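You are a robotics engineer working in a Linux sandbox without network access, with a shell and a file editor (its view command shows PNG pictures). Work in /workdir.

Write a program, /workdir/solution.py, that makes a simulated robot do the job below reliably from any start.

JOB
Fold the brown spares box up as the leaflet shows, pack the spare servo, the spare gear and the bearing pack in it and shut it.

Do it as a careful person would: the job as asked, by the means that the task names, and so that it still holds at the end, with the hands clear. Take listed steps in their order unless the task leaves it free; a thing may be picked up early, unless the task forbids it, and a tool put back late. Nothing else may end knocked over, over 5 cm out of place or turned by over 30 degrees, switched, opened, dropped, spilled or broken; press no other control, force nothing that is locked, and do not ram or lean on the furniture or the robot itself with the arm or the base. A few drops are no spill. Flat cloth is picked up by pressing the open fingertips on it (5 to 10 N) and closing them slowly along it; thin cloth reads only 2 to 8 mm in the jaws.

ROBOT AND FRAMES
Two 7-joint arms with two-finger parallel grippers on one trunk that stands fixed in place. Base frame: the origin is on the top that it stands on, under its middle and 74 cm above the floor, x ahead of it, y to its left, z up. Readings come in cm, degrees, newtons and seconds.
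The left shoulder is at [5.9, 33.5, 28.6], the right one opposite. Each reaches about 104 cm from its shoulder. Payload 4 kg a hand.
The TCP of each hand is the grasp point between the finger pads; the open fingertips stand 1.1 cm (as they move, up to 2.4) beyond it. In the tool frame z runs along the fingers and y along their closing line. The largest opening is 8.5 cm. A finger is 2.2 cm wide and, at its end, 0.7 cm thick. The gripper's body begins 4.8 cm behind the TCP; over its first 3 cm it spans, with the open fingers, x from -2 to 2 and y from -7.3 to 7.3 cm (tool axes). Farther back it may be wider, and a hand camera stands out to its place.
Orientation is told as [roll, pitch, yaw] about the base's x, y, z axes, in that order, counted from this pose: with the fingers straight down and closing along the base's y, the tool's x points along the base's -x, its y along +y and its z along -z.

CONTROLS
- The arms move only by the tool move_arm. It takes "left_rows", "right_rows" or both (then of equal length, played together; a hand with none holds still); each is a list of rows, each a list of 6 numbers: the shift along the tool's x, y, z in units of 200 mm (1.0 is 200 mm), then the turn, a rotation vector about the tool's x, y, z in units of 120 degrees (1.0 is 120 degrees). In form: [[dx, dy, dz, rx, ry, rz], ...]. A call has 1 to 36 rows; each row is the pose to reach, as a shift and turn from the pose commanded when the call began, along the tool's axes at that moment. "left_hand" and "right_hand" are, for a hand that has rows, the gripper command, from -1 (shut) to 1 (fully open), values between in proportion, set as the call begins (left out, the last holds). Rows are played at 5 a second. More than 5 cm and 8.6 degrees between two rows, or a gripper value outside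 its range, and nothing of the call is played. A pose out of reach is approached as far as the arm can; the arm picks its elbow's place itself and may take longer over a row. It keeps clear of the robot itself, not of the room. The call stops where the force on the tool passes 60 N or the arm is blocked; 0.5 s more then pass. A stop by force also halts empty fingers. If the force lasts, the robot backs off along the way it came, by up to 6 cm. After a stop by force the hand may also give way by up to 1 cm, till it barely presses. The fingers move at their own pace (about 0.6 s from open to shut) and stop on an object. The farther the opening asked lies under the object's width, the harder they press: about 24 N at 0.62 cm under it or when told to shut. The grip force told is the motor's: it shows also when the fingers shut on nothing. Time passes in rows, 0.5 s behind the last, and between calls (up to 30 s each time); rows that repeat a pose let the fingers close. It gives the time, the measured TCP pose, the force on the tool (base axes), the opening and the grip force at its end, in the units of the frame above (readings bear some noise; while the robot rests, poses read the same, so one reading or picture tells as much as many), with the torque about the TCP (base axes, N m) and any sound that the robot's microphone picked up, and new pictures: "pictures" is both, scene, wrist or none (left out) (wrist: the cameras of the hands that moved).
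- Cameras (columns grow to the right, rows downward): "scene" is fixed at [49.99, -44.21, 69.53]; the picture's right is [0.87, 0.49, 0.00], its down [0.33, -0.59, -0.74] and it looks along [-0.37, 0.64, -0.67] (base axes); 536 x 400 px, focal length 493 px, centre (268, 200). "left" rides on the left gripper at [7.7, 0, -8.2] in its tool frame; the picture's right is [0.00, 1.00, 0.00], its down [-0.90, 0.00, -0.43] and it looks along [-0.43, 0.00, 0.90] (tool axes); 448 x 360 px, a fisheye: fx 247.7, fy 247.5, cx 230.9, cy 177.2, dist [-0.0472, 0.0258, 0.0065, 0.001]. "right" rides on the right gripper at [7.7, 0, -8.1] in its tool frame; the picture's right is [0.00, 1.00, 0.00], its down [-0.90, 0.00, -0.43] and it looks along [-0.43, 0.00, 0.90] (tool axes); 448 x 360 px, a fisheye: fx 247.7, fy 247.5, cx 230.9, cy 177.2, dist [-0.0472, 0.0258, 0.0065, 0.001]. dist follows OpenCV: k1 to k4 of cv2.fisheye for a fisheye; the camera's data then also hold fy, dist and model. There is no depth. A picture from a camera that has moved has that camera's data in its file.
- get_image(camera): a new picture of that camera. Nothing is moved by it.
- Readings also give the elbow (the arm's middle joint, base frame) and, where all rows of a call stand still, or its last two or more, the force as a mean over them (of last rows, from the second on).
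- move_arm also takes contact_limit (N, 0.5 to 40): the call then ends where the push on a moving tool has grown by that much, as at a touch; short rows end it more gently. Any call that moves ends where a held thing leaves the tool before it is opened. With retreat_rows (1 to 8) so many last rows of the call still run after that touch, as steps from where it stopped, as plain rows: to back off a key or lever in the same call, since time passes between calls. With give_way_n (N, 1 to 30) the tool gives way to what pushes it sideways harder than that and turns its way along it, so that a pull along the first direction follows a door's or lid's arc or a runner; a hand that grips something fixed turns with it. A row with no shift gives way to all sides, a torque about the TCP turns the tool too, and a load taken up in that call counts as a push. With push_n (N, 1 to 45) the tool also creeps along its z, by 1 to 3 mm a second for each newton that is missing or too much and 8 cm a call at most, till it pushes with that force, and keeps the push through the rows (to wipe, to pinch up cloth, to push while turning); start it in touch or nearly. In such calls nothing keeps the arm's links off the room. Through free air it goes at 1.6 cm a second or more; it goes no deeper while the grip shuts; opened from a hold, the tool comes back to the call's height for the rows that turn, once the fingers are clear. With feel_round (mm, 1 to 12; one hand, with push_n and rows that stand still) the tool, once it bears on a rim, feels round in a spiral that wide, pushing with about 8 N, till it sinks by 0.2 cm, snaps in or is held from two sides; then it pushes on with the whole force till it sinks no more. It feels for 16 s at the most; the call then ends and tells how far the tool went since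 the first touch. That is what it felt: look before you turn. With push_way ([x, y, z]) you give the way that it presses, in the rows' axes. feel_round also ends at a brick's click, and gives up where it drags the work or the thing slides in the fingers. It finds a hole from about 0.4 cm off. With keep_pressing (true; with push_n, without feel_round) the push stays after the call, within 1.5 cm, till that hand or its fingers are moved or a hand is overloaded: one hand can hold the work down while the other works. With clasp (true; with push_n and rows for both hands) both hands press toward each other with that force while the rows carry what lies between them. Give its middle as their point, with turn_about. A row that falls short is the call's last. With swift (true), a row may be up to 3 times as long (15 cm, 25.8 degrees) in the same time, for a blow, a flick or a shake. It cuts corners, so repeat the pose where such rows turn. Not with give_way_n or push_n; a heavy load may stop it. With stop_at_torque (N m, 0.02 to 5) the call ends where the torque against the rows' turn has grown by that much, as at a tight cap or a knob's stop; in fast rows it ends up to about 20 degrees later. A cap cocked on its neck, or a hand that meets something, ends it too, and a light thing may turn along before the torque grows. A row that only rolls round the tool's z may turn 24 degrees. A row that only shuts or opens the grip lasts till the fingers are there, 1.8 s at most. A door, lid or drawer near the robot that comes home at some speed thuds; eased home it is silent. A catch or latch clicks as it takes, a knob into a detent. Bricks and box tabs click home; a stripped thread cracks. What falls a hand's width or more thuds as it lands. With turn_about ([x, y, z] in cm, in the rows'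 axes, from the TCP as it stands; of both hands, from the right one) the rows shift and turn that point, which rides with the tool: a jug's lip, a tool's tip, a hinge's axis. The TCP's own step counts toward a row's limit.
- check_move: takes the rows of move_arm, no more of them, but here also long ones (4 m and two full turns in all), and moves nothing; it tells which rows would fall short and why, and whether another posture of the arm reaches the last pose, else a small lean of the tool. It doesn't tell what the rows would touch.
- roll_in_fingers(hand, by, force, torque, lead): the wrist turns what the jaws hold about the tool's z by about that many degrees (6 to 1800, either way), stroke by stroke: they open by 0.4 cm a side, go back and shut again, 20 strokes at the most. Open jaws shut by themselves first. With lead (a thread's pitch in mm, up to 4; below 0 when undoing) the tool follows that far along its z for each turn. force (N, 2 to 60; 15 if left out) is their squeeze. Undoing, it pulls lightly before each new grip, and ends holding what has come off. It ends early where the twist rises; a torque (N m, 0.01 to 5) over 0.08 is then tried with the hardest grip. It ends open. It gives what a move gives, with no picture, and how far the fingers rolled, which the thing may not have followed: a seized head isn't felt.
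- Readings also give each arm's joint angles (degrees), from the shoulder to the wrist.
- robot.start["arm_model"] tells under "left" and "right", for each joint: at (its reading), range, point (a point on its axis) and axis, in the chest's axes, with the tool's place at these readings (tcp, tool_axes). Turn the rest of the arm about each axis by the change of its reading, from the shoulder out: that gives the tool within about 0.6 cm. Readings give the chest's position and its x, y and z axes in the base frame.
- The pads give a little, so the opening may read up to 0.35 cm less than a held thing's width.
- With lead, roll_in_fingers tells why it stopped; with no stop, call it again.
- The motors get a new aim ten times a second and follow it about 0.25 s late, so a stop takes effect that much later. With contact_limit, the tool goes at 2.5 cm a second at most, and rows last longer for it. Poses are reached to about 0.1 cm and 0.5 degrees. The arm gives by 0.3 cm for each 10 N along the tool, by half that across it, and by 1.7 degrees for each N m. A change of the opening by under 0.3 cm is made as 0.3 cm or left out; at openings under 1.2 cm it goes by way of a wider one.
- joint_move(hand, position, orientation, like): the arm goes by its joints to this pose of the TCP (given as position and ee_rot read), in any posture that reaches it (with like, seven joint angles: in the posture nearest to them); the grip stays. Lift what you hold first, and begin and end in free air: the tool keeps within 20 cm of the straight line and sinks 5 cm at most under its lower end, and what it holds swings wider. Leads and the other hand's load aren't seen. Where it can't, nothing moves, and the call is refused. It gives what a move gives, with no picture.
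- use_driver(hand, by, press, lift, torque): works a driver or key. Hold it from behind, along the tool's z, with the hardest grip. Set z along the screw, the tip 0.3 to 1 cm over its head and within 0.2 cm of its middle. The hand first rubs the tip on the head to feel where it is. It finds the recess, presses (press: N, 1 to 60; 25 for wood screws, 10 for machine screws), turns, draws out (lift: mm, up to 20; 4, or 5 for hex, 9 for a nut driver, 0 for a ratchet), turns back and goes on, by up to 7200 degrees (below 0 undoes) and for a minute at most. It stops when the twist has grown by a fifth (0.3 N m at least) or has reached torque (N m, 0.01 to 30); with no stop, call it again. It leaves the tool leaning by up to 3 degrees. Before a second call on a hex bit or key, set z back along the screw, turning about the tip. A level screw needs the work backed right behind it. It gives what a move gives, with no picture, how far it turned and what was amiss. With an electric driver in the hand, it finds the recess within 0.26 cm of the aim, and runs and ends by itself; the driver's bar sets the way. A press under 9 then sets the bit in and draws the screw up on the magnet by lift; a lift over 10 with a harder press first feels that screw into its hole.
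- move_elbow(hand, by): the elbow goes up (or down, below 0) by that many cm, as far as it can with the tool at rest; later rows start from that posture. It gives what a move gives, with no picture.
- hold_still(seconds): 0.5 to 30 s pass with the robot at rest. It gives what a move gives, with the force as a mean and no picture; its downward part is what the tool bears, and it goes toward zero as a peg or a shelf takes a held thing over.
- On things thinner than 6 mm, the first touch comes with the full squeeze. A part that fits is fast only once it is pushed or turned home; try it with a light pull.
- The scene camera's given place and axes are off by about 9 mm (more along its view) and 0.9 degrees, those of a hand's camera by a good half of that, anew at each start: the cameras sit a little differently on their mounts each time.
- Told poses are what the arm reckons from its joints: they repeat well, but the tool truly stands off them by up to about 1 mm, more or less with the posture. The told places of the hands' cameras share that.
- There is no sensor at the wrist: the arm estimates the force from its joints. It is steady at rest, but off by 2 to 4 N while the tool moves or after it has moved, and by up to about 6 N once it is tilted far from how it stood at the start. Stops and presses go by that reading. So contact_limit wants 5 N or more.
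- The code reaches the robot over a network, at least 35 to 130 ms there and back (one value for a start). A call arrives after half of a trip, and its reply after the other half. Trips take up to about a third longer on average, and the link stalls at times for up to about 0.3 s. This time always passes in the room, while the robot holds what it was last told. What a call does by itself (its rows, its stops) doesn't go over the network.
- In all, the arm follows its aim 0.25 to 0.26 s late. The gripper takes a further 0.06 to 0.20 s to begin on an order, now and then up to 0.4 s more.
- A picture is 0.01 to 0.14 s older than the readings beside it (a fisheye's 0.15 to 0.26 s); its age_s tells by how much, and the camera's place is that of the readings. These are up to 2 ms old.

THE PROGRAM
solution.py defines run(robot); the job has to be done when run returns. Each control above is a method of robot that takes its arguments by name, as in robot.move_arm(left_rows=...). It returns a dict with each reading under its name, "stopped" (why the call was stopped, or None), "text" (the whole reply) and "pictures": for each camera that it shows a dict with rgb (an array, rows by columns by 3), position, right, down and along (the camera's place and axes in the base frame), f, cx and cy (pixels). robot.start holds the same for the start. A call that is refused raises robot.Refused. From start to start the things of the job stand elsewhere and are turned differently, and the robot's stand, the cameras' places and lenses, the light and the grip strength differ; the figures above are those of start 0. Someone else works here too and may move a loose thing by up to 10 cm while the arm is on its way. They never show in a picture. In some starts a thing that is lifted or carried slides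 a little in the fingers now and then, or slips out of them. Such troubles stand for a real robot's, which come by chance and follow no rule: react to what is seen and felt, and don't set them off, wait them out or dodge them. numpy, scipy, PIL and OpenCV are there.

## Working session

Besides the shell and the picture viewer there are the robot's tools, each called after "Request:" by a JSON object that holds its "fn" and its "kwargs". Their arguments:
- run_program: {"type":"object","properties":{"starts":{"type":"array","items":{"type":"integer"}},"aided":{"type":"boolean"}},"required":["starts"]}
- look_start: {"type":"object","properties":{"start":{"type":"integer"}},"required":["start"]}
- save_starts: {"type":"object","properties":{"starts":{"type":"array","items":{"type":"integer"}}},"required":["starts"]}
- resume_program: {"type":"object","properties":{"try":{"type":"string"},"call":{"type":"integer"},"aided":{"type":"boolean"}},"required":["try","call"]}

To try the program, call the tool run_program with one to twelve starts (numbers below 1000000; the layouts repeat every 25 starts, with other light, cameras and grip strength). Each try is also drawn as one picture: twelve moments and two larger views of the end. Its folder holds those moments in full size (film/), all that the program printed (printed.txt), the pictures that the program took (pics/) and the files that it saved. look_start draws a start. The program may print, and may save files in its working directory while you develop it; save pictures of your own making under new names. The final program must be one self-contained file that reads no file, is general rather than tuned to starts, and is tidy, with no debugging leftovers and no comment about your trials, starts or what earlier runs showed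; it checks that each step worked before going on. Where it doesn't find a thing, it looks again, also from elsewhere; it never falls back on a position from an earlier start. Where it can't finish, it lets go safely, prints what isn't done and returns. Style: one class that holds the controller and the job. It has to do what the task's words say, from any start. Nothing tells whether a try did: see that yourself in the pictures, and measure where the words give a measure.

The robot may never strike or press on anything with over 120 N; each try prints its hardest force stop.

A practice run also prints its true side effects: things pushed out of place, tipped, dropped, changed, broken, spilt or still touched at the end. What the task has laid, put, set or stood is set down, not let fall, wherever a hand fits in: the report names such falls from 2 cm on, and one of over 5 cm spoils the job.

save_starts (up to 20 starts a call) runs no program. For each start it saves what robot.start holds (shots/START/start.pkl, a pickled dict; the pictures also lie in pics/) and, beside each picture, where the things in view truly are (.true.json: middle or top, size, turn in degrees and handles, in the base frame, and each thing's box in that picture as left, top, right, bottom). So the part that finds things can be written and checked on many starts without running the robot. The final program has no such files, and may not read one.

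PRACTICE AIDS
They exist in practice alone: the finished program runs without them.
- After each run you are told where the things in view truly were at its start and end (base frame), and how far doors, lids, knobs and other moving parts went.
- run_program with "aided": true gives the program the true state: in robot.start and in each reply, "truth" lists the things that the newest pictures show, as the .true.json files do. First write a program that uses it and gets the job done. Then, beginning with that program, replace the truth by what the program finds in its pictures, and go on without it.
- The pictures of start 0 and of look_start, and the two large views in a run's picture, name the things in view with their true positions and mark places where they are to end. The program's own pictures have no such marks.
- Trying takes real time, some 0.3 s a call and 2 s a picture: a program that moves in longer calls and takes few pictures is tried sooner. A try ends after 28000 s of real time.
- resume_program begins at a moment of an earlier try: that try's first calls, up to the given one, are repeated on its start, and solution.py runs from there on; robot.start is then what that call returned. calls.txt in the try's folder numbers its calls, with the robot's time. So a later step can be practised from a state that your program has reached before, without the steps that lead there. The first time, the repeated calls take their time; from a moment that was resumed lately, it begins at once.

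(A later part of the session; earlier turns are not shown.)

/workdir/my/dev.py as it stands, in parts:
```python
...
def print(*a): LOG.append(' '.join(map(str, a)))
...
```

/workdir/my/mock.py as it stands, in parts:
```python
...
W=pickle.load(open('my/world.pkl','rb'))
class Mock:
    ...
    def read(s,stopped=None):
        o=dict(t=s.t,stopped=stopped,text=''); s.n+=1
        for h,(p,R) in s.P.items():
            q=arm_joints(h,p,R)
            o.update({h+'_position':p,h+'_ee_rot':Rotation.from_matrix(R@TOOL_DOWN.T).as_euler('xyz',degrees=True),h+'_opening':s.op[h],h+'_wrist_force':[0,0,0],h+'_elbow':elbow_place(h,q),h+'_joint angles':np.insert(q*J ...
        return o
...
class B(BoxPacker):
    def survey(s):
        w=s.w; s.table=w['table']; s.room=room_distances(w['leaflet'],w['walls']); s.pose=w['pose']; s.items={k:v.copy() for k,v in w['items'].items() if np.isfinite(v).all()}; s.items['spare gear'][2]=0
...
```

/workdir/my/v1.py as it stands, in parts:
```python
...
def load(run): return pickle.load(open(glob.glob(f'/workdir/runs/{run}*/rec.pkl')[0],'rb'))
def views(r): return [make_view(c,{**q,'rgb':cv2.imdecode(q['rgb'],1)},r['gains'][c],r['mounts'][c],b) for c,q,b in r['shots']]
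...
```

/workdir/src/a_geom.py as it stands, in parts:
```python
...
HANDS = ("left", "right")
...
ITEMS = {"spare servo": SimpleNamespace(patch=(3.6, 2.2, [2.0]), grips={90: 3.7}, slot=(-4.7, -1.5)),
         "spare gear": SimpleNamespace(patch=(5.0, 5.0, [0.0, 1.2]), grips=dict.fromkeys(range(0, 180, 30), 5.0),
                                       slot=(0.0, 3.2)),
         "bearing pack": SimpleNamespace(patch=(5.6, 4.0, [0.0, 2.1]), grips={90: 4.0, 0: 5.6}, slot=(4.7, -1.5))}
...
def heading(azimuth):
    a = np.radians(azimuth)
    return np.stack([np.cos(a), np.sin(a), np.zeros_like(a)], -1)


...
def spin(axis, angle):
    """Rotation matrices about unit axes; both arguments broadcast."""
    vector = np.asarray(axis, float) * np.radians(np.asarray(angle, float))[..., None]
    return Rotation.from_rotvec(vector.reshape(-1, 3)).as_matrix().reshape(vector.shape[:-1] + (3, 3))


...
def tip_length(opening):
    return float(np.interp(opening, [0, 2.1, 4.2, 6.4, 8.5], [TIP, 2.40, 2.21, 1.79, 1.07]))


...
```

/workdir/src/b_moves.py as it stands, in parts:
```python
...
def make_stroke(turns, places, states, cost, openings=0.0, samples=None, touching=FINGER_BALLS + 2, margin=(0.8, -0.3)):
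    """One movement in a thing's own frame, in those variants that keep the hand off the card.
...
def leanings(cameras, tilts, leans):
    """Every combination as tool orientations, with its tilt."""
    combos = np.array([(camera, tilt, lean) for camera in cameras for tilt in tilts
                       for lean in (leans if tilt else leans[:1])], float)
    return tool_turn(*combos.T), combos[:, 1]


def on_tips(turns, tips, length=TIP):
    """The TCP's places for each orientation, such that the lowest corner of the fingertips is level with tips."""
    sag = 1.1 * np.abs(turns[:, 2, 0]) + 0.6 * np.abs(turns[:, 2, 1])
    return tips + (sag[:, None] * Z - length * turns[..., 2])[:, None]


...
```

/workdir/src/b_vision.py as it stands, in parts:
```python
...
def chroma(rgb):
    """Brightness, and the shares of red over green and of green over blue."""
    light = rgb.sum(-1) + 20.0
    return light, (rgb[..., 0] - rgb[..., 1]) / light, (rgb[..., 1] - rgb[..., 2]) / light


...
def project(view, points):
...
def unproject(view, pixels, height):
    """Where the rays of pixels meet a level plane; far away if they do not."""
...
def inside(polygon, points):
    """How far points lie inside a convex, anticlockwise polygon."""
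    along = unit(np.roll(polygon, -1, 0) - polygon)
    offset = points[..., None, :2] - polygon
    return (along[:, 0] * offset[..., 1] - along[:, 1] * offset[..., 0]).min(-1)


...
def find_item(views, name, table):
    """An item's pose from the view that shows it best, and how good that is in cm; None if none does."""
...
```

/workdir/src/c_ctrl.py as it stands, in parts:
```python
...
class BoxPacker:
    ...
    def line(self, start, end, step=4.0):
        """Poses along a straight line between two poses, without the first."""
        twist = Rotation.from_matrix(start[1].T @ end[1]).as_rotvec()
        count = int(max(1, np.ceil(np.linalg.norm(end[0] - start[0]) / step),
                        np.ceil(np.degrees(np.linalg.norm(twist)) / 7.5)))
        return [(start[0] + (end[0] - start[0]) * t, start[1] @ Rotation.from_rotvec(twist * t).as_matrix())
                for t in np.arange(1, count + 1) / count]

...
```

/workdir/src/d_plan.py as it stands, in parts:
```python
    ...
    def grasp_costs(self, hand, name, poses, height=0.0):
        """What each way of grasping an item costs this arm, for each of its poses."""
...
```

```bash
cd /workdir && cat runs/080*/log.txt | cut -c1-190
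```

```text
== 808 lid t=1431
  tow 16 [ 27.  28. -58.] -> [ 27.   27.3 -58.6] goal [ 27.  27. -58.]
plan [ 27.  27. -59.] 3s  | [ 26.  24. -59.] lid:5
  tow 32 [ 27.  27. -59.] -> [ 25.8  24.3 -59.5] goal [ 26.  24. -59.]
  by left x 0.0 0.9 -0.5 z -0.0 -0.5 -0.9 hold -0.0 -4.8 7.2 z 0.0 0.5 -0.9
41 r 1 False tip [-0.12, -8.19, 5.86] lag [0.13, 0.05, 0.0] F [-0.1 -0.3 -0.6] box [0.0, 0.0] {rs: 90, wt: 86, iw: 93, fw: 89, rbe: 90, ls: 89, lbe: 91, rlw: 93, lf: 52, llw: 95}
44 r 1 True tip [-0.08, -7.82, 4.9] lag [0.0, 0.0, 0.0] F [-2.1 -2.6  0. ] box [0.0, 0.0] {}
  hold [-0.25, 0.54] [  4.5 -10.9  33.2] box [-0.2, 0.42] -0.5
49 l 26 False tip [0.05, 1.25, 8.84] lag [-0.04, -0.03, -0.15] F [1.2 2.1 2.1] box [0.0, -0.1] {bw: 90, lid: 60}
52 r 1 False tip [0.22, -8.25, 4.76] lag [-0.3, -0.19, 2.02] F [-2.2 -1.6 -1.7] box [0.0, -0.1] {}
55 r 1 False tip [0.18, -8.34, 4.96] lag [0.04, 0.02, -0.01] F [-1.4 -1.4 -1. ] box [0.0, -0.1] {}
58 r 2 False tip [-0.04, -11.42, 8.65] lag [0.02, 0.01, -0.06] F [ 0.2 -0.9 -0.6] box [0.0, -0.1] {}
61 r 2 False tip [-0.03, -9.92, 13.96] lag [0.02, 0.05, -0.07] F [-1.6 -0.4  0. ] box [0.0, -0.1] {}
64 r 3 False tip [-0.04, -8.03, 9.74] lag [0.03, 0.02, -0.05] F [-0.5 -2.1  2. ] box [0.0, -0.1] {bw: 88, lid: 66, lf: 59}
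67 l 4 False tip [0.03, 8.82, 3.37] lag [-0.02, -0.09, -0.07] F [1.9 3.8 1.5] box [-0.0, -0.1] {}
  r tuck tip [-0.04, -7.92, 9.61] lag [0.03, 0.05, -0.1] F [-0.8 -3.1  1.6] box [-0.0, -0.1] {lf: 66}
  r tuck tip [-0.04, -7.8, 9.08] lag [0.04, 0.1, -0.08] F [-1.8 -4.   1.5] box [-0.0, -0.1] {lf: 75}
  r tuck tip [-0.07, -7.68, 8.57] lag [0.07, 0.21, -0.02] F [-0.1 -3.4  1.5] box [-0.0, -0.1] {lid: 68, lf: 82}
  r tuck tip [-0.05, -7.46, 8.03] lag [0.05, 0.2, -0.11] F [-2.5 -5.6  1.9] box [-0.0, -0.1] {lid: 71, lf: 89}
  r tuck tip [-0.07, -7.27, 7.68] lag [0.07, 0.25, -0.06] F [-1.  -6.   1.6] box [-0.0, -0.1] {bw: 86, lid: 72, lf: 95}
  r tuck tip [-0.06, -7.33, 6.98] lag [0.06, 0.24, -0.08] F [-0.5 -5.6  1.9] box [-0.0, -0.1] {lid: 76}
  r tuck tip [-0.1, -7.49, 6.24] lag [0.08, 0.29, -0.03] F [ 0.4 -4.1  0.8] box [-0.0, -0.1] {lid: 78, lf: 97}
  r tuck tip [-0.06, -7.71, 5.94] lag [0.05, 0.29, -0.11] F [-2.  -4.   1.2] box [0.0, -0.1] {lid: 80, lf: 93}
  r tuck tip [-0.03, -7.85, 5.55] lag [0.01, 0.26, 0.01] F [-2.4 -2.7 -0.5] box [0.0, -0.1] {lid: 82}
  r tuck tip [-0.01, -7.89, 5.27] lag [0.0, 0.18, 0.03] F [-2.3 -2.3  0.3] box [0.0, -0.1] {}
100 r 1 False tip [-0.07, -8.94, 5.41] lag [0.06, 0.04, -0.01] F [-1.6  1.5 -1.2] box [0.0, -0.1] {}
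103 r 4 False tip [-0.09, -4.1, 8.11] lag [0.09, 0.05, 0.01] F [-1.4 -0.9  0.1] box [0.0, -0.1] {}
106 r 1 False tip [-0.03, -4.08, 5.01] lag [0.03, 0.04, -0.09] F [-1.5 -1.   1. ] box [0.0, -0.3] {wt: 84, iw: 95, lid: 94, lf: 86}
110 r 1 False tip [-0.06, -4.04, 7.92] lag [0.06, 0.0, 0.0] F [-0.4 -0.6 -1.2] box [0.0, -0.3] {}
113 l 1 False tip [0.05, 10.77, 3.4] lag [-0.05, -0.04, -0.1] F [2.6 0.8 1.1] box [0.0, -0.3] {}
116 r 1 False tip [0.02, -4.05, 14.94] lag [-0.03, 0.02, -0.02] F [-1.3 -0.6 -2. ] box [0.0, -0.3] {}
119 l 1 False tip [0.07, 10.72, 13.5] lag [-0.06, 0.01, -0.2] F [2.1 1.9 0.4] box [0.0, -0.3] {}
  look 125 [ 25.8  24.6 -59. ] err [0.07, 0.12, -0.44]  {'bw': (90, 88), 'lid': (88, 94), 'lf': (51, 85)}
('lid', True)
FINISHED
t=1550 calls=125 real=105
```

```bash
cd /workdir && sed -n 1,110p src/b_vision.py; cat my/v1.py
```

```text
# --------------------------------------------------------------------------------------- vision
def chroma(rgb):
    """Brightness, and the shares of red over green and of green over blue."""
    light = rgb.sum(-1) + 20.0
    return light, (rgb[..., 0] - rgb[..., 1]) / light, (rgb[..., 1] - rgb[..., 2]) / light


def colour_gains(pictures):
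    """The gains that take a camera's colour cast out, judged by the teal table top."""
    rgb = np.concatenate([picture["rgb"].reshape(-1, 3) for picture in pictures]).astype(float)
    light, warm, yellow = chroma(rgb)
    teal = (warm < -0.07) & (yellow > -0.03) & (yellow < 0.08) & (light > 120)
    if teal.sum() < 2000:
        return np.ones(3)
    gains = TABLE_COLOUR / np.median(rgb[teal], 0)
    return (gains / gains[1]) ** [0.5, 1.0, 1.0]


def make_view(camera, picture, gains, mount, robot_balls):
    """A picture with its camera's data and its pixels sorted by colour, without the robot's own parts."""
    rgb = cv2.GaussianBlur((picture["rgb"] * gains).astype(np.float32), (0, 0), 0.7)
    view = SimpleNamespace(
        camera=camera, mount=mount, redness=rgb[..., 0] - rgb[..., 1], size=np.array(rgb.shape[1::-1]),
        position=np.array(picture["position"], float), axes=np.array([picture[k] for k in ("right", "down", "along")]),
        focal=np.array([picture["f"], picture.get("fy", picture["f"])]), centre=np.array([picture["cx"], picture["cy"]]),
        dist=np.array(picture["dist"]) if picture.get("model") == "fisheye" else None)
    hidden = np.zeros(rgb.shape[:2], np.uint8)
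    for centre, radius in zip(*robot_balls):
        sight = centre - view.position
        if sight @ view.axes[2] > 0.3 * np.linalg.norm(sight) and np.linalg.norm(sight) > 1.5 * radius:
            across = unit(np.cross(sight, view.axes[0]))
            rim = centre + 1.1 * radius * spin(unit(sight), np.arange(0.0, 360.0, 30.0)) @ across
            cv2.fillConvexPoly(hidden, np.clip(project(view, rim), -2e3, 2e3).astype(np.int32), 1)
    view.hidden = hidden > 0
    light, warm, yellow = chroma(rgb)
    colours = {"card": (warm > 0.03) & (warm < 0.17) & (yellow > 0.06) & (yellow < 0.19) & (light > 90),
               "paper": (warm > -0.02) & (warm < 0.12) & (yellow > 0.0) & (yellow < 0.18) & (light > 200)}
    view.colours = {name: mask & ~view.hidden for name, mask in colours.items()}
    view.colours.update({"table": (warm < -0.04) & (yellow > -0.01) & (yellow < 0.07) & (light > 70),
                         "spare servo": (yellow < -0.03) & (warm < 0.01) & (light > 130),
                         "spare gear": (warm > 0.2) & (yellow < 0.12) & (light > 70),
                         "bearing pack": (yellow > 0.21) & (warm > 0.02) & (warm < 0.25) & (light > 110)})
    view.shade = np.log(light)
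    return view


def camera_frame(view):
    """The camera's place and axes, with the error of its mount taken out."""
    return view.position + view.mount[:3] @ view.axes, Rotation.from_rotvec(view.mount[3:], degrees=True).as_matrix() @ view.axes


def lens_stretch(dist, angle):
    return 1.0 + angle ** 2 * np.polyval(dist[::-1], angle ** 2)


def project(view, points):
    position, axes = camera_frame(view)
    local = (points - position) @ axes.T
    if view.dist is None:
        scale = 1.0 / np.maximum(local[..., 2], 1e-3)
    else:
        radius = np.maximum(np.hypot(local[..., 0], local[..., 1]), 1e-9)
        angle = np.minimum(np.arctan2(radius, local[..., 2]), 1.4)
        scale = angle * lens_stretch(view.dist, angle) / radius
    return view.centre + view.focal * local[..., :2] * scale[..., None]


def unproject(view, pixels, height):
    """Where the rays of pixels meet a level plane; far away if they do not."""
    position, axes = camera_frame(view)
    flat = (pixels - view.centre) / view.focal
    depth = np.ones(flat.shape[:-1])
    if view.dist is not None:
        angle = radius = np.maximum(np.linalg.norm(flat, axis=-1), 1e-9)
        for _ in range(5):
            angle = radius / lens_stretch(view.dist, angle)
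        depth = radius / np.tan(angle)
    rays = np.concatenate([flat, depth[..., None]], -1) @ axes
    return position + rays * ((height - position[2]) / np.minimum(rays[..., 2], -1e-3))[..., None]


def sample(image, pixels):
    """An image's values at pixels; zero outside it."""
    pixels = np.clip(pixels, -9.0, 9e3)
    return map_coordinates(image.astype(np.float32), [pixels[..., 1], pixels[..., 0]], order=1)


def inside(polygon, points):
    """How far points lie inside a convex, anticlockwise polygon."""
    along = unit(np.roll(polygon, -1, 0) - polygon)
    offset = points[..., None, :2] - polygon
    return (along[:, 0] * offset[..., 1] - along[:, 1] * offset[..., 0]).min(-1)


def find_table(views):
    """The corners of the table top, anticlockwise."""
    bare = np.zeros(GROUND.shape[:2], np.uint8)
    for view in views:
        seen = cv2.erode(view.colours["table"].astype(np.uint8), np.ones((3, 3), np.uint8))
        near = np.linalg.norm(GROUND - view.position, axis=-1) < 2.5 * view.position[2]
        bare |= (sample(seen, project(view, GROUND)) > 0.9) & near
    count, labels, stats, _ = cv2.connectedComponentsWithStats(cv2.morphologyEx(bare, cv2.MORPH_OPEN, np.ones((5, 5), np.uint8)))
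    large = [n for n in range(1, count) if stats[n, cv2.CC_STAT_AREA] > 200]
    if not large:
        return None
    corners = cv2.boxPoints(cv2.minAreaRect(GROUND[np.isin(labels, large)][:, :2].astype(np.float32))).astype(float)
    return corners if inside(corners, corners.mean(0)) > 0 else corners[::-1]

import sys,glob,pickle; sys.path.insert(0,'/workdir')
exec(''.join(open(f).read() for f in sorted(glob.glob('/workdir/src/*.py'))))
np.set_printoptions(suppress=True, linewidth=200, precision=1)
sh=lambda n:''.join(x[0] for x in n.split())
def load(run): return pickle.load(open(glob.glob(f'/workdir/runs/{run}*/rec.pkl')[0],'rb'))
def views(r): return [make_view(c,{**q,'rgb':cv2.imdecode(q['rgb'],1)},r['gains'][c],r['mounts'][c],b) for c,q,b in r['shots']]
def draw(r,V,fits,f='/workdir/my/m.png',z=1):
    out=[]
    for v,(c,q,b) in zip(V,r['shots']):
        im=cv2.imdecode(q['rgb'],1)[...,::-1].copy(); im=cv2.resize(im,None,fx=z,fy=z)
        for (pose,ang),col in zip(fits,[(0,255,0),(0,0,255),(255,0,0)]):
            for p in project(v,folded(pose,ang,RIM_PANEL,RIM_POINT)): 
                if np.abs(p).max()<2000: cv2.circle(im,tuple(int(x) for x in (p+.5)*z),1,col,-1)
        out.append(cv2.copyMakeBorder(im,0,int(400*z)-im.shape[0],0,0,0))
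    cv2.imwrite(f,np.hstack(out))
if __name__=='__main__':
  for r in load(sys.argv[1]):
    if not r['outcome']: continue
    V=views(r); pose,A=r['prior']; O=r['outcome']; o=''
    for a in ({**A,**O},A):
        f=fit_box(V,pose,a,dict.fromkeys(O,12.))
        o+=f" | {merit(f)} "+' '.join(f"{sh(k)}={f.angles[k]:.0f}~{f.doubt[k]:.0f}+{f.found[k]}-{f.missing[k]}" for k in list(O)[:3])
    print(r['n'],[round(r['truth'][1].get(k,-99)) for k in list(O)[:3]],o)
    if str(r['n']) in sys.argv[2:]: draw(r,V,[(r['truth'][0],{**A,**r['truth'][1]})])
```

```bash
cd /workdir && cat > my/v5.py <<'E'
exec(open('/workdir/my/v1.py').read().split("if __name__")[0])
# item detections against the truth, per view
for run in sys.argv[1:]:
  for r in load(run):
    V=views(r)
    for name in ITEMS:
        t=r['items'][name]
        for k,v in enumerate(V):
            f=find_item([v],name,r['table'])
            if f and (t is None or np.linalg.norm(f[0][:2]-t['centre'][:2])>1.5):
                print(run,r['n'],name,v.camera,f[0],round(f[1],2),t and t['centre'])
                p=project(v,np.array([*f[0][:2],1.0])).astype(int); im=cv2.imdecode(r['shots'][k][1]['rgb'],1)[...,::-1].copy()
                m=im.copy(); m[v.colours[name]]=(255,0,255); cv2.circle(im,tuple(p.tolist()),25,(0,0,255),1)
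                cv2.imwrite(f'/workdir/my/fd_{run}_{r["n"]}.png',np.hstack([im,m]))
E
python my/v5.py 076_start2
```

```text
(no output)
```

```bash
cd /workdir && cat > my/v6.py <<'E'
exec(open('/workdir/my/v1.py').read().split("if __name__")[0])
S=pickle.load(open('runs/076_start2/states.pkl','rb'))
for n,b in S.items():
    if 430<n<560: print(n,pickle.loads(b)[0]['items'])
for r in load('076_start2'):
    if 480<r['n']<520:
        V=views(r); print(r['n'],[int(v.colours['bearing pack'].sum()) for v in V])
        if r['n']==515:
            o=[]
            for v,(c,q,b) in zip(V,r['shots']):
                im=cv2.imdecode(q['rgb'],1)[...,::-1].copy(); im[v.colours['bearing pack']]=(255,0,255)
                cv2.circle(im,tuple(project(v,np.array([22.4,-29.4,1])).astype(int).tolist()),25,(0,0,255),1); o.append(cv2.copyMakeBorder(im,0,400-im.shape[0],0,0,0))
            cv2.imwrite('my/m.png',np.hstack(o))
E
python my/v6.py
```

```text
440 {'spare servo': array([15.4, 43.1, 13.5]), 'spare gear': array([ 8.1, 56.6,  0. ]), 'bearing pack': array([26.2, 42.1,  2.1])}
486 {'spare servo': array([15.4, 43.1, 13.5]), 'spare gear': array([ 8.1, 56.6,  0. ]), 'bearing pack': array([26.2, 42.1,  2.1])}
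515 {'spare servo': array([15.4, 43.1, 13.5]), 'spare gear': array([ 8.1, 56.6,  0. ]), 'bearing pack': array([ 22.4, -29.4,   4.5])}
544 {'spare servo': array([15.4, 43.1, 13.5]), 'spare gear': array([ 8.1, 56.6,  0. ]), 'bearing pack': array([ 22.4, -29.4,   4.5])}
486 [22, 2798, 1247]
494 [0, 392, 1212]
515 [0, 378, 1182]
```

View /workdir/my/m.png

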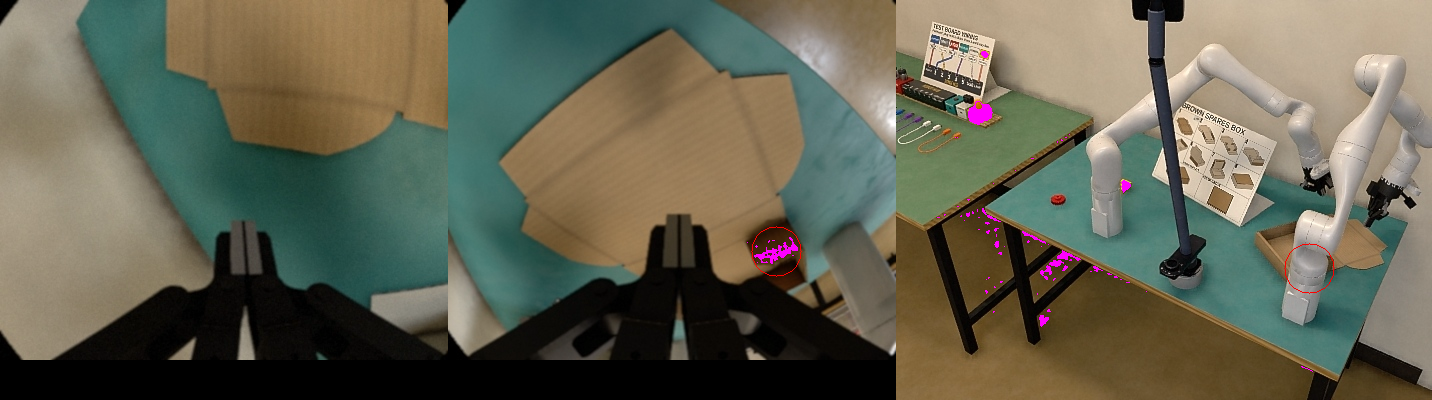

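```bash
cd /workdir && cat > my/v7.py <<'E'
exec(open('/workdir/my/v1.py').read().split("if __name__")[0])
import collections
out=collections.defaultdict(list)
for run in sys.argv[1:]:
  for r in load(run)[::2]:
    V=views(r)
    for v,(c,q,b) in zip(V,r['shots']):
        rgb=cv2.GaussianBlur((cv2.imdecode(q['rgb'],1)*r['gains'][c]).astype(np.float32),(0,0),.7); L,W,Yl=chroma(rgb)
        tl=np.median(L[v.colours['table']]) if v.colours['table'].sum()>500 else np.nan
        for name in ITEMS:
            t=r['items'][name]
            n,lab,st,cen=cv2.connectedComponentsWithStats(v.colours[name].astype(np.uint8))
            for k in range(1,n):
                if st[k,4]<25: continue
                p=unproject(v,cen[k],1.5)
                if inside(r['table'],p)<0: continue
                true=t is not None and np.linalg.norm(p[:2]-t['centre'][:2])<4
                m=lab==k; out[name,true].append((np.median(L[m]),np.median(W[m])*100,np.median(Yl[m])*100,tl,st[k,4],c=='scene'))
for k,a in sorted(out.items()):
    a=np.array(a); print(k,len(a)); print(np.nanpercentile(a[:,:5],[0,3,50,97,100],axis=0).T)
E
python my/v7.py 076_start2 076_start3 076_start5 076_start14 067_start0 067_start1 067_start4
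```

```text
('bearing pack', np.False_) 739
[[ 112.9  118.8  160.   221.8  255.5]
 [   4.1   10.6   16.    22.3   24.6]
 [  21.1   21.2   21.6   23.3   29.1]
 [ 214.5  256.7  314.5  431.6  507.6]
 [  25.    25.    58.  1824.3 5793. ]]
('bearing pack', np.True_) 153
[[ 150.2  193.1  337.   457.8  512.9]
 [   3.8    5.2   10.6   13.7   15.7]
 [  22.    25.5   29.8   35.9   37. ]
 [ 211.2  233.5  332.4  506.4  508. ]
 [  25.    46.1  159.  2933.  5940. ]]
('spare gear', np.False_) 3
[[126.4 127.2 140.  143.7 143.9]
 [ 45.6  45.7  48.   51.7  51.9]
 [  3.5   3.5   4.    4.7   4.7]
 [349.4 349.6 352.6 374.2 375.6]
 [ 44.   47.1  95.  133.5 136. ]]
('spare gear', np.True_) 160
[[ 106.6  132.3  223.5  335.4  375.1]
 [  26.8   32.6   52.8   60.6   65.6]
 [   2.6    3.2    4.3    5.8    6.3]
 [ 227.3  269.7  333.8  506.4  508. ]
 [  28.    65.8  228.5 2422.9 4411. ]]
('spare servo', np.False_) 159
[[ 138.1  138.9  150.1  208.1  224.7]
 [  -5.7   -4.8   -0.6    0.5    0.7]
 [  -9.2   -9.1   -4.    -3.4   -3.3]
 [ 230.7  271.6  298.   342.4  382.8]
 [  25.    26.7  100.  1807.3 1890. ]]
('spare servo', np.True_) 169
[[ 190.9  224.   348.3  446.   458.3]
 [ -16.   -10.9   -6.7   -2.2   -1.6]
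 [ -23.4  -18.9  -11.5   -4.5   -3.9]
 [ 227.3  264.2  353.6  506.4  508. ]
 [  31.    50.1  208.  1462.3 1694. ]]
```

```bash
cd /workdir && cat >> my/v7.py <<'E'
pickle.dump(dict(out),open('my/blobs.pkl','wb'))
E
sed -i 's/load(run)\[::2\]/load(run)/' my/v7.py; python my/v7.py 076_start2 076_start3 076_start5 076_start14 067_start0 067_start1 067_start4 067_start14 >/dev/null; python - <<'E'
import pickle,numpy as np,cv2
o=pickle.load(open('/workdir/my/blobs.pkl','rb'))
im=np.full((420,1260,3),255,np.uint8)
for j,(name,col,lo,hi) in enumerate([('bearing pack',2,18,40),('spare servo',2,-25,0),('spare servo',1,-18,2)]):
    for t,c in((False,(0,0,255)),(True,(0,150,0))):
        for r in o[name,t]: cv2.circle(im,(int(j*420+10+400*(r[col]-lo)/(hi-lo)),int(410-(r[0]-100))),1+int(r[4]>150),c,-1)
    for L in(150,200,250,300): cv2.line(im,(j*420+10,510-L),(j*420+410,510-L),(200,200,200)); cv2.putText(im,str(L),(j*420+10,510-L),0,.4,(0,0,0))
    for x in range(lo,hi,2): cv2.putText(im,str(x),(int(j*420+5+400*(x-lo)/(hi-lo)),418),0,.33,(0,0,0))
cv2.imwrite('/workdir/my/m.png',im)
E
```

```text
(no output)
```

View /workdir/my/m.png

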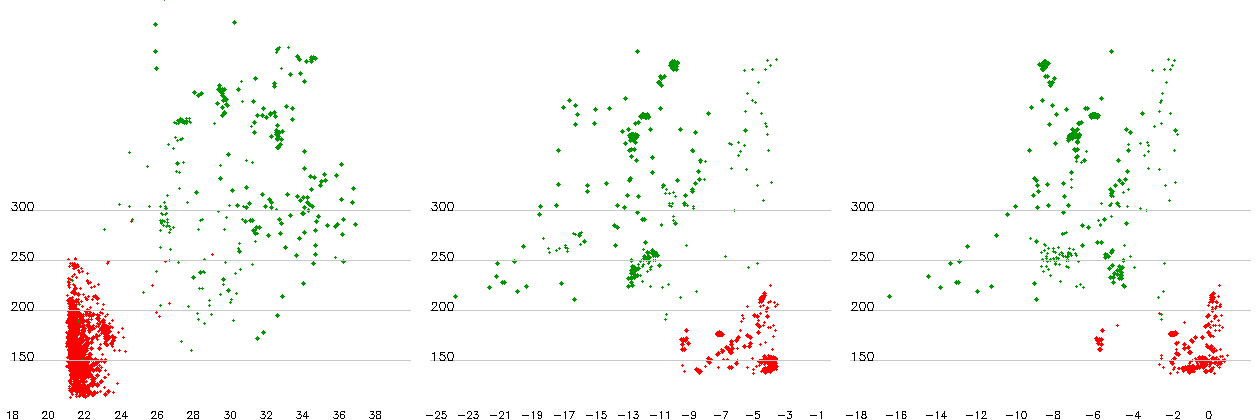

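```bash
cd /workdir && cat > my/v8.py <<'E'
exec(open('/workdir/my/v1.py').read().split("if __name__")[0])
import json
best=[]
for f in glob.glob('runs/067_start[14]/pics/*.png')+glob.glob('runs/076_start2/pics/*.png'):
    if 'scene' in f: continue
    im=cv2.imread(f); L,W,Yl=chroma(im[...,::-1].astype(float)); m=(Yl<-.07)&(L>200)&(W<-.02)
    if m.sum()>500: best.append((m.sum(),f,np.argwhere(m).mean(0).astype(int)))
best.sort(key=lambda b:-b[0]); o=[]
for n,f,c in best[:4]:
    im=cv2.copyMakeBorder(cv2.imread(f),70,70,70,70,0); o.append(cv2.resize(im[c[0]+10:c[0]+130,c[1]+10:c[1]+130],None,fx=2.6,fy=2.6,interpolation=cv2.INTER_CUBIC)); print(n,f)
cv2.imwrite('my/m.png',np.hstack(o))
E
python my/v8.py; grep -n -A14 "^def item_corners" src/b_vision.py
```

```text
1056 runs/076_start2/pics/694_left.png
1044 runs/076_start2/pics/709_left.png
1029 runs/067_start4/pics/549_right.png
946 runs/067_start4/pics/563_right.png
378:def item_corners(name):
379-    """The corners of the coloured part of an item."""
380-    length, width, heights = ITEMS[name].patch
381-    if name == "spare gear":
382-        ring = heading(np.arange(0.0, 360.0, 15.0)) * length / 2
383-    else:
384-        ring = np.array([[x * length / 2, y * width / 2, 0.0] for x in (-1, 1) for y in (-1, 1)])
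385-    return np.concatenate([ring + z * Z for z in heights])
386-
387-
388-def find_item(views, name, table):
389-    """An item's pose from the view that shows it best, and how good that is in cm; None if none does."""
390-    directions, corners = heading(np.arange(0.0, 360.0, 15.0))[:, :2], item_corners(name)
391-    length, width, heights = ITEMS[name].patch
392-    best = None
```

View /workdir/my/m.png

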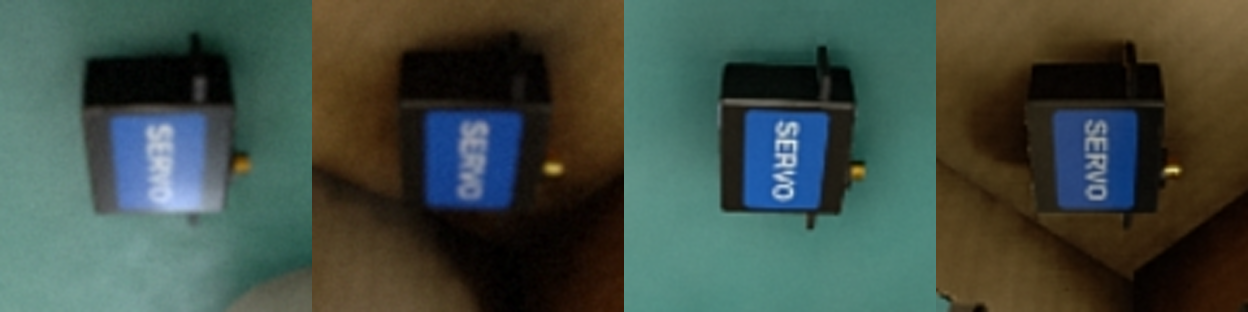

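```bash
cd /workdir && cat my/mock.py | head -70; ls shots | tr '\n' ' '; ls shots/3/pics
```

```text
import pickle,time,sys,glob,traceback
exec(compile(''.join(open(f).read() for f in sorted(glob.glob('src/*.py'))),'solution.py','exec'))
np.set_printoptions(suppress=True,linewidth=200,precision=0)
W=pickle.load(open('my/world.pkl','rb'))
class Mock:
    class Refused(Exception): pass
    def __init__(s,n):
        s.start=pickle.load(open(f'shots/{n}/start.pkl','rb')); s.P={}; s.op={h:8.5 for h in HANDS}; s.t=0; s.n=0; s.width=0.29; s.minroom=99
        for h in HANDS:
            d=(np.array(s.start[h+'_position'])-SHOULDER[h])*[1,1,0]; p=SHOULDER[h]*[1,1,0]+np.clip(np.linalg.norm(d),32,40)*unit(d)+44*Z
            s.P[h]=(p,tool_turn(azimuth_of(d)))
        s.start=s.read()
    def read(s,stopped=None):
        o=dict(t=s.t,stopped=stopped,text=''); s.n+=1
        for h,(p,R) in s.P.items():
            q=arm_joints(h,p,R)
            o.update({h+'_position':p,h+'_ee_rot':Rotation.from_matrix(R@TOOL_DOWN.T).as_euler('xyz',degrees=True),h+'_opening':s.op[h],h+'_wrist_force':[0,0,0],h+'_elbow':elbow_place(h,q),h+'_joint angles':np.insert(q*JOINT_SIGN[h],2,0)})
        return o
    def hold_still(s,seconds): s.t+=seconds; return s.read()
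    def move_arm(s,**k):
        h='left' if 'left_rows' in k else 'right'; rows=np.array(k[h+'_rows']); p,R=s.P[h]; assert 1<=len(rows)<=36
        d=np.diff(np.vstack([np.zeros(6),rows]),axis=0); assert np.linalg.norm(d[:,:3],axis=1).max()*20<=5.0
        rot=Rotation.from_rotvec(np.vstack([np.zeros(3),rows[:,3:]*120]),degrees=True); assert np.degrees((rot[:-1].inv()*rot[1:]).magnitude().max())<8.6
        if h+'_hand' in k: s.op[h]=max((k[h+'_hand']+1)*4.25,s.width)
        st=None
        if k.get('contact_limit',99)<6: rows=rows[:max(1,len(rows)*8//18)]; st='as was asked'
        P=p+20*rows[:,:3]@R.T; RR=R@rot[1:len(rows)+1].as_matrix(); q=arm_joints(h,P,RR); B=arm_balls(h,P,RR,s.op[h])
        o=OTHER[h]; g=ball_gap(B,arm_balls(o,*s.P[o],s.op[o])).min(); j=joint_room(q).min(); r=s.b.room_gap(B).min()
        if j<-1.5 or g<0.5 or r<0.3: print('   WARN',s.where,h,'joint',round(j),np.minimum(q-JOINT_LOW,JOINT_HIGH-q).min(0).argmin(),'gap',round(g,1),'room',round(r,1),[f.name for f in traceback.extract_stack()[-6:-1]])
        s.P[h]=(P[-1],RR[-1]); s.t+=0.2*len(rows)+0.6; return s.read(st)
class B(BoxPacker):
    def survey(s):
        w=s.w; s.table=w['table']; s.room=room_distances(w['leaflet'],w['walls']); s.pose=w['pose']; s.items={k:v.copy() for k,v in w['items'].items() if np.isfinite(v).all()}; s.items['spare gear'][2]=0
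    def shoot(s,c=CAMERAS): s.robot.t+=0.5; return [0]
    def views_of(s,x): return x
    def calibrate(s,v): s.robot.ncal=len(v)
    def see_items(s,v): return list(ITEMS)
    def look(s,step=None): s.angles={**s.angles,**OUTCOME.get(step,{})}
    def fold_next(s,a): s.robot.where=s.plan[0].name; return super().fold_next(a)
    def park(s,h): s.parks+=1; super().park(h)
    def tow(s,g): s.tows+=1; s.robot.where='tow'; super().tow(g)
    def route(s,hand,start,goal,opening,load):
        t=time.time(); r=super().route(hand,start,goal,opening,load)
        if r is not None and time.time()-t>2: print('   slow route',round(time.time()-t),len(r))
        if r is None:
            o=''
            for q in (start,goal):
                p,R=arm_pose(hand,q); Bl=arm_balls(hand,p,R,opening)
                o+=f' | p{p} q{q} room {s.room_gap(Bl):.1f} loose {s.loose_gap(Bl,load):.1f} other {ball_gap(Bl,s.standing_balls(OTHER[hand])):.1f}'
            print('   NOROUTE',s.robot.where,hand,load,o,'other at',s.position[OTHER[hand]],[f.name for f in traceback.extract_stack()[-6:-1]],f'{time.time()-t:.0f}s')
            pickle.dump((hand,start,goal,opening,load,s.pose,s.angles,s.items,s.reading,s.w),open(f'my/route_{n}_{s.robot.n}.pkl','wb'))
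        return r
    def choose_grasp(s,name,*a):
        c=super().choose_grasp(name,*a); s.c=c
        if c: s.robot.width=s.grasps[name].widths[c[1]]
        return c
    def carry(s,name,*a):
        s.robot.where=name; p=s.items[name]; r=super().carry(name,*a); s.robot.width=0.29
        if r: s.items[name]=s.c[2]
        s.log+=f' {name.split()[1]}{p[:2]}->'+(f'{s.c[0][0]}{s.c[2][:2]}' if r else 'NONE'); return r
for n in map(int,sys.argv[1:]):
    m=Mock(n); b=B(m); m.b=b; m.where=''; m.ncal=0; b.w=W[n]; b.parks=b.tows=0; b.log=''; t0=time.time()
    try: b.do_job(); r='ok'
    except Unfinished as e: r=f'FAIL {m.where}: {e} {[f.name for f in traceback.extract_tb(e.__traceback__)[2:]]}'
    print(n,r,f't={m.t:.0f} calls={m.n} cpu={time.time()-t0:.0f} parks={b.parks} tows={b.tows} cal={m.ncal}',b.log,flush=True)
0 1 10 11 12 13 14 15 16 17 18 19 2 20 21 22 23 24 3 4 5 6 7 8 9 000_left.json
000_left.png
000_left.true.json
000_right.json
000_right.png
000_right.true.json
000_scene.json
000_scene.png
000_scene.true.json
```

```bash
cd /workdir && cat > my/g1.py <<'E'
exec(open('my/mock.py').read().split('for n in map')[0])
def variant(name, tilts, side, extra):
    turns, places, cost, widths = [], [], [], []
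    for azimuth, width in ITEMS[name].grips.items():
        cameras = [azimuth + 90, azimuth - 90]
        for sd in side:
            group, t = leanings(cameras, tilts, cameras); group = spin(heading(azimuth+90), sd) @ group
            turns.append(group); places.append(on_tips(group, np.array([[7.5], [0.35]]) * Z, tip_length(width)))
            cost.append(0.003 * t ** 2 + 0.5 * width - 1.5+0.02*sd**2); widths += [width] * len(group)
    st = make_stroke(np.concatenate(turns), np.concatenate(places), [{}] * 2, np.concatenate(cost), openings=min(max(widths) + extra, 8.5), samples=[0, 1])
    st.widths = np.array(widths); return st
b=None
for n in range(25):
    m=Mock(n); b=b or B(m); b.w=W[n]; b.survey(); o=''
    for name,p in b.items.items():
        c=[]
        for v in (([0,15,28,40],[0],3),([0,15,28,40],[0,-12,12],2)):
            b.grasps[name]=variant(name,*v); c.append([b.grasp_costs(h,name,p[None]).min() for h in HANDS])
        if min(c[0])>5: o+=f' {name} {p} {np.array(c).round().tolist()}'
    print(n,len(b.items),o)
E
python my/g1.py
```

```text
0 3 
1 3 
2 3 
3 3  spare servo [  6. -22. -10.] [[inf, 25.0], [11.0, 18.0]]
4 3 
5 3  spare gear [11. 25.  0.] [[6.0, 6.0], [6.0, 6.0]]
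6 3 
7 3 
8 3 
9 3 
10 3  spare servo [ 0. 18. 65.] [[12.0, 7.0], [12.0, 7.0]] spare gear [10. 24.  0.] [[6.0, 6.0], [6.0, 6.0]]
11 3 Traceback (most recent call last):
  File "/workdir/my/g1.py", line 14, in <module>
    m=Mock(n); b=b or B(m); b.w=W[n]; b.survey(); o=''
                                ~^^^
KeyError: 12
```

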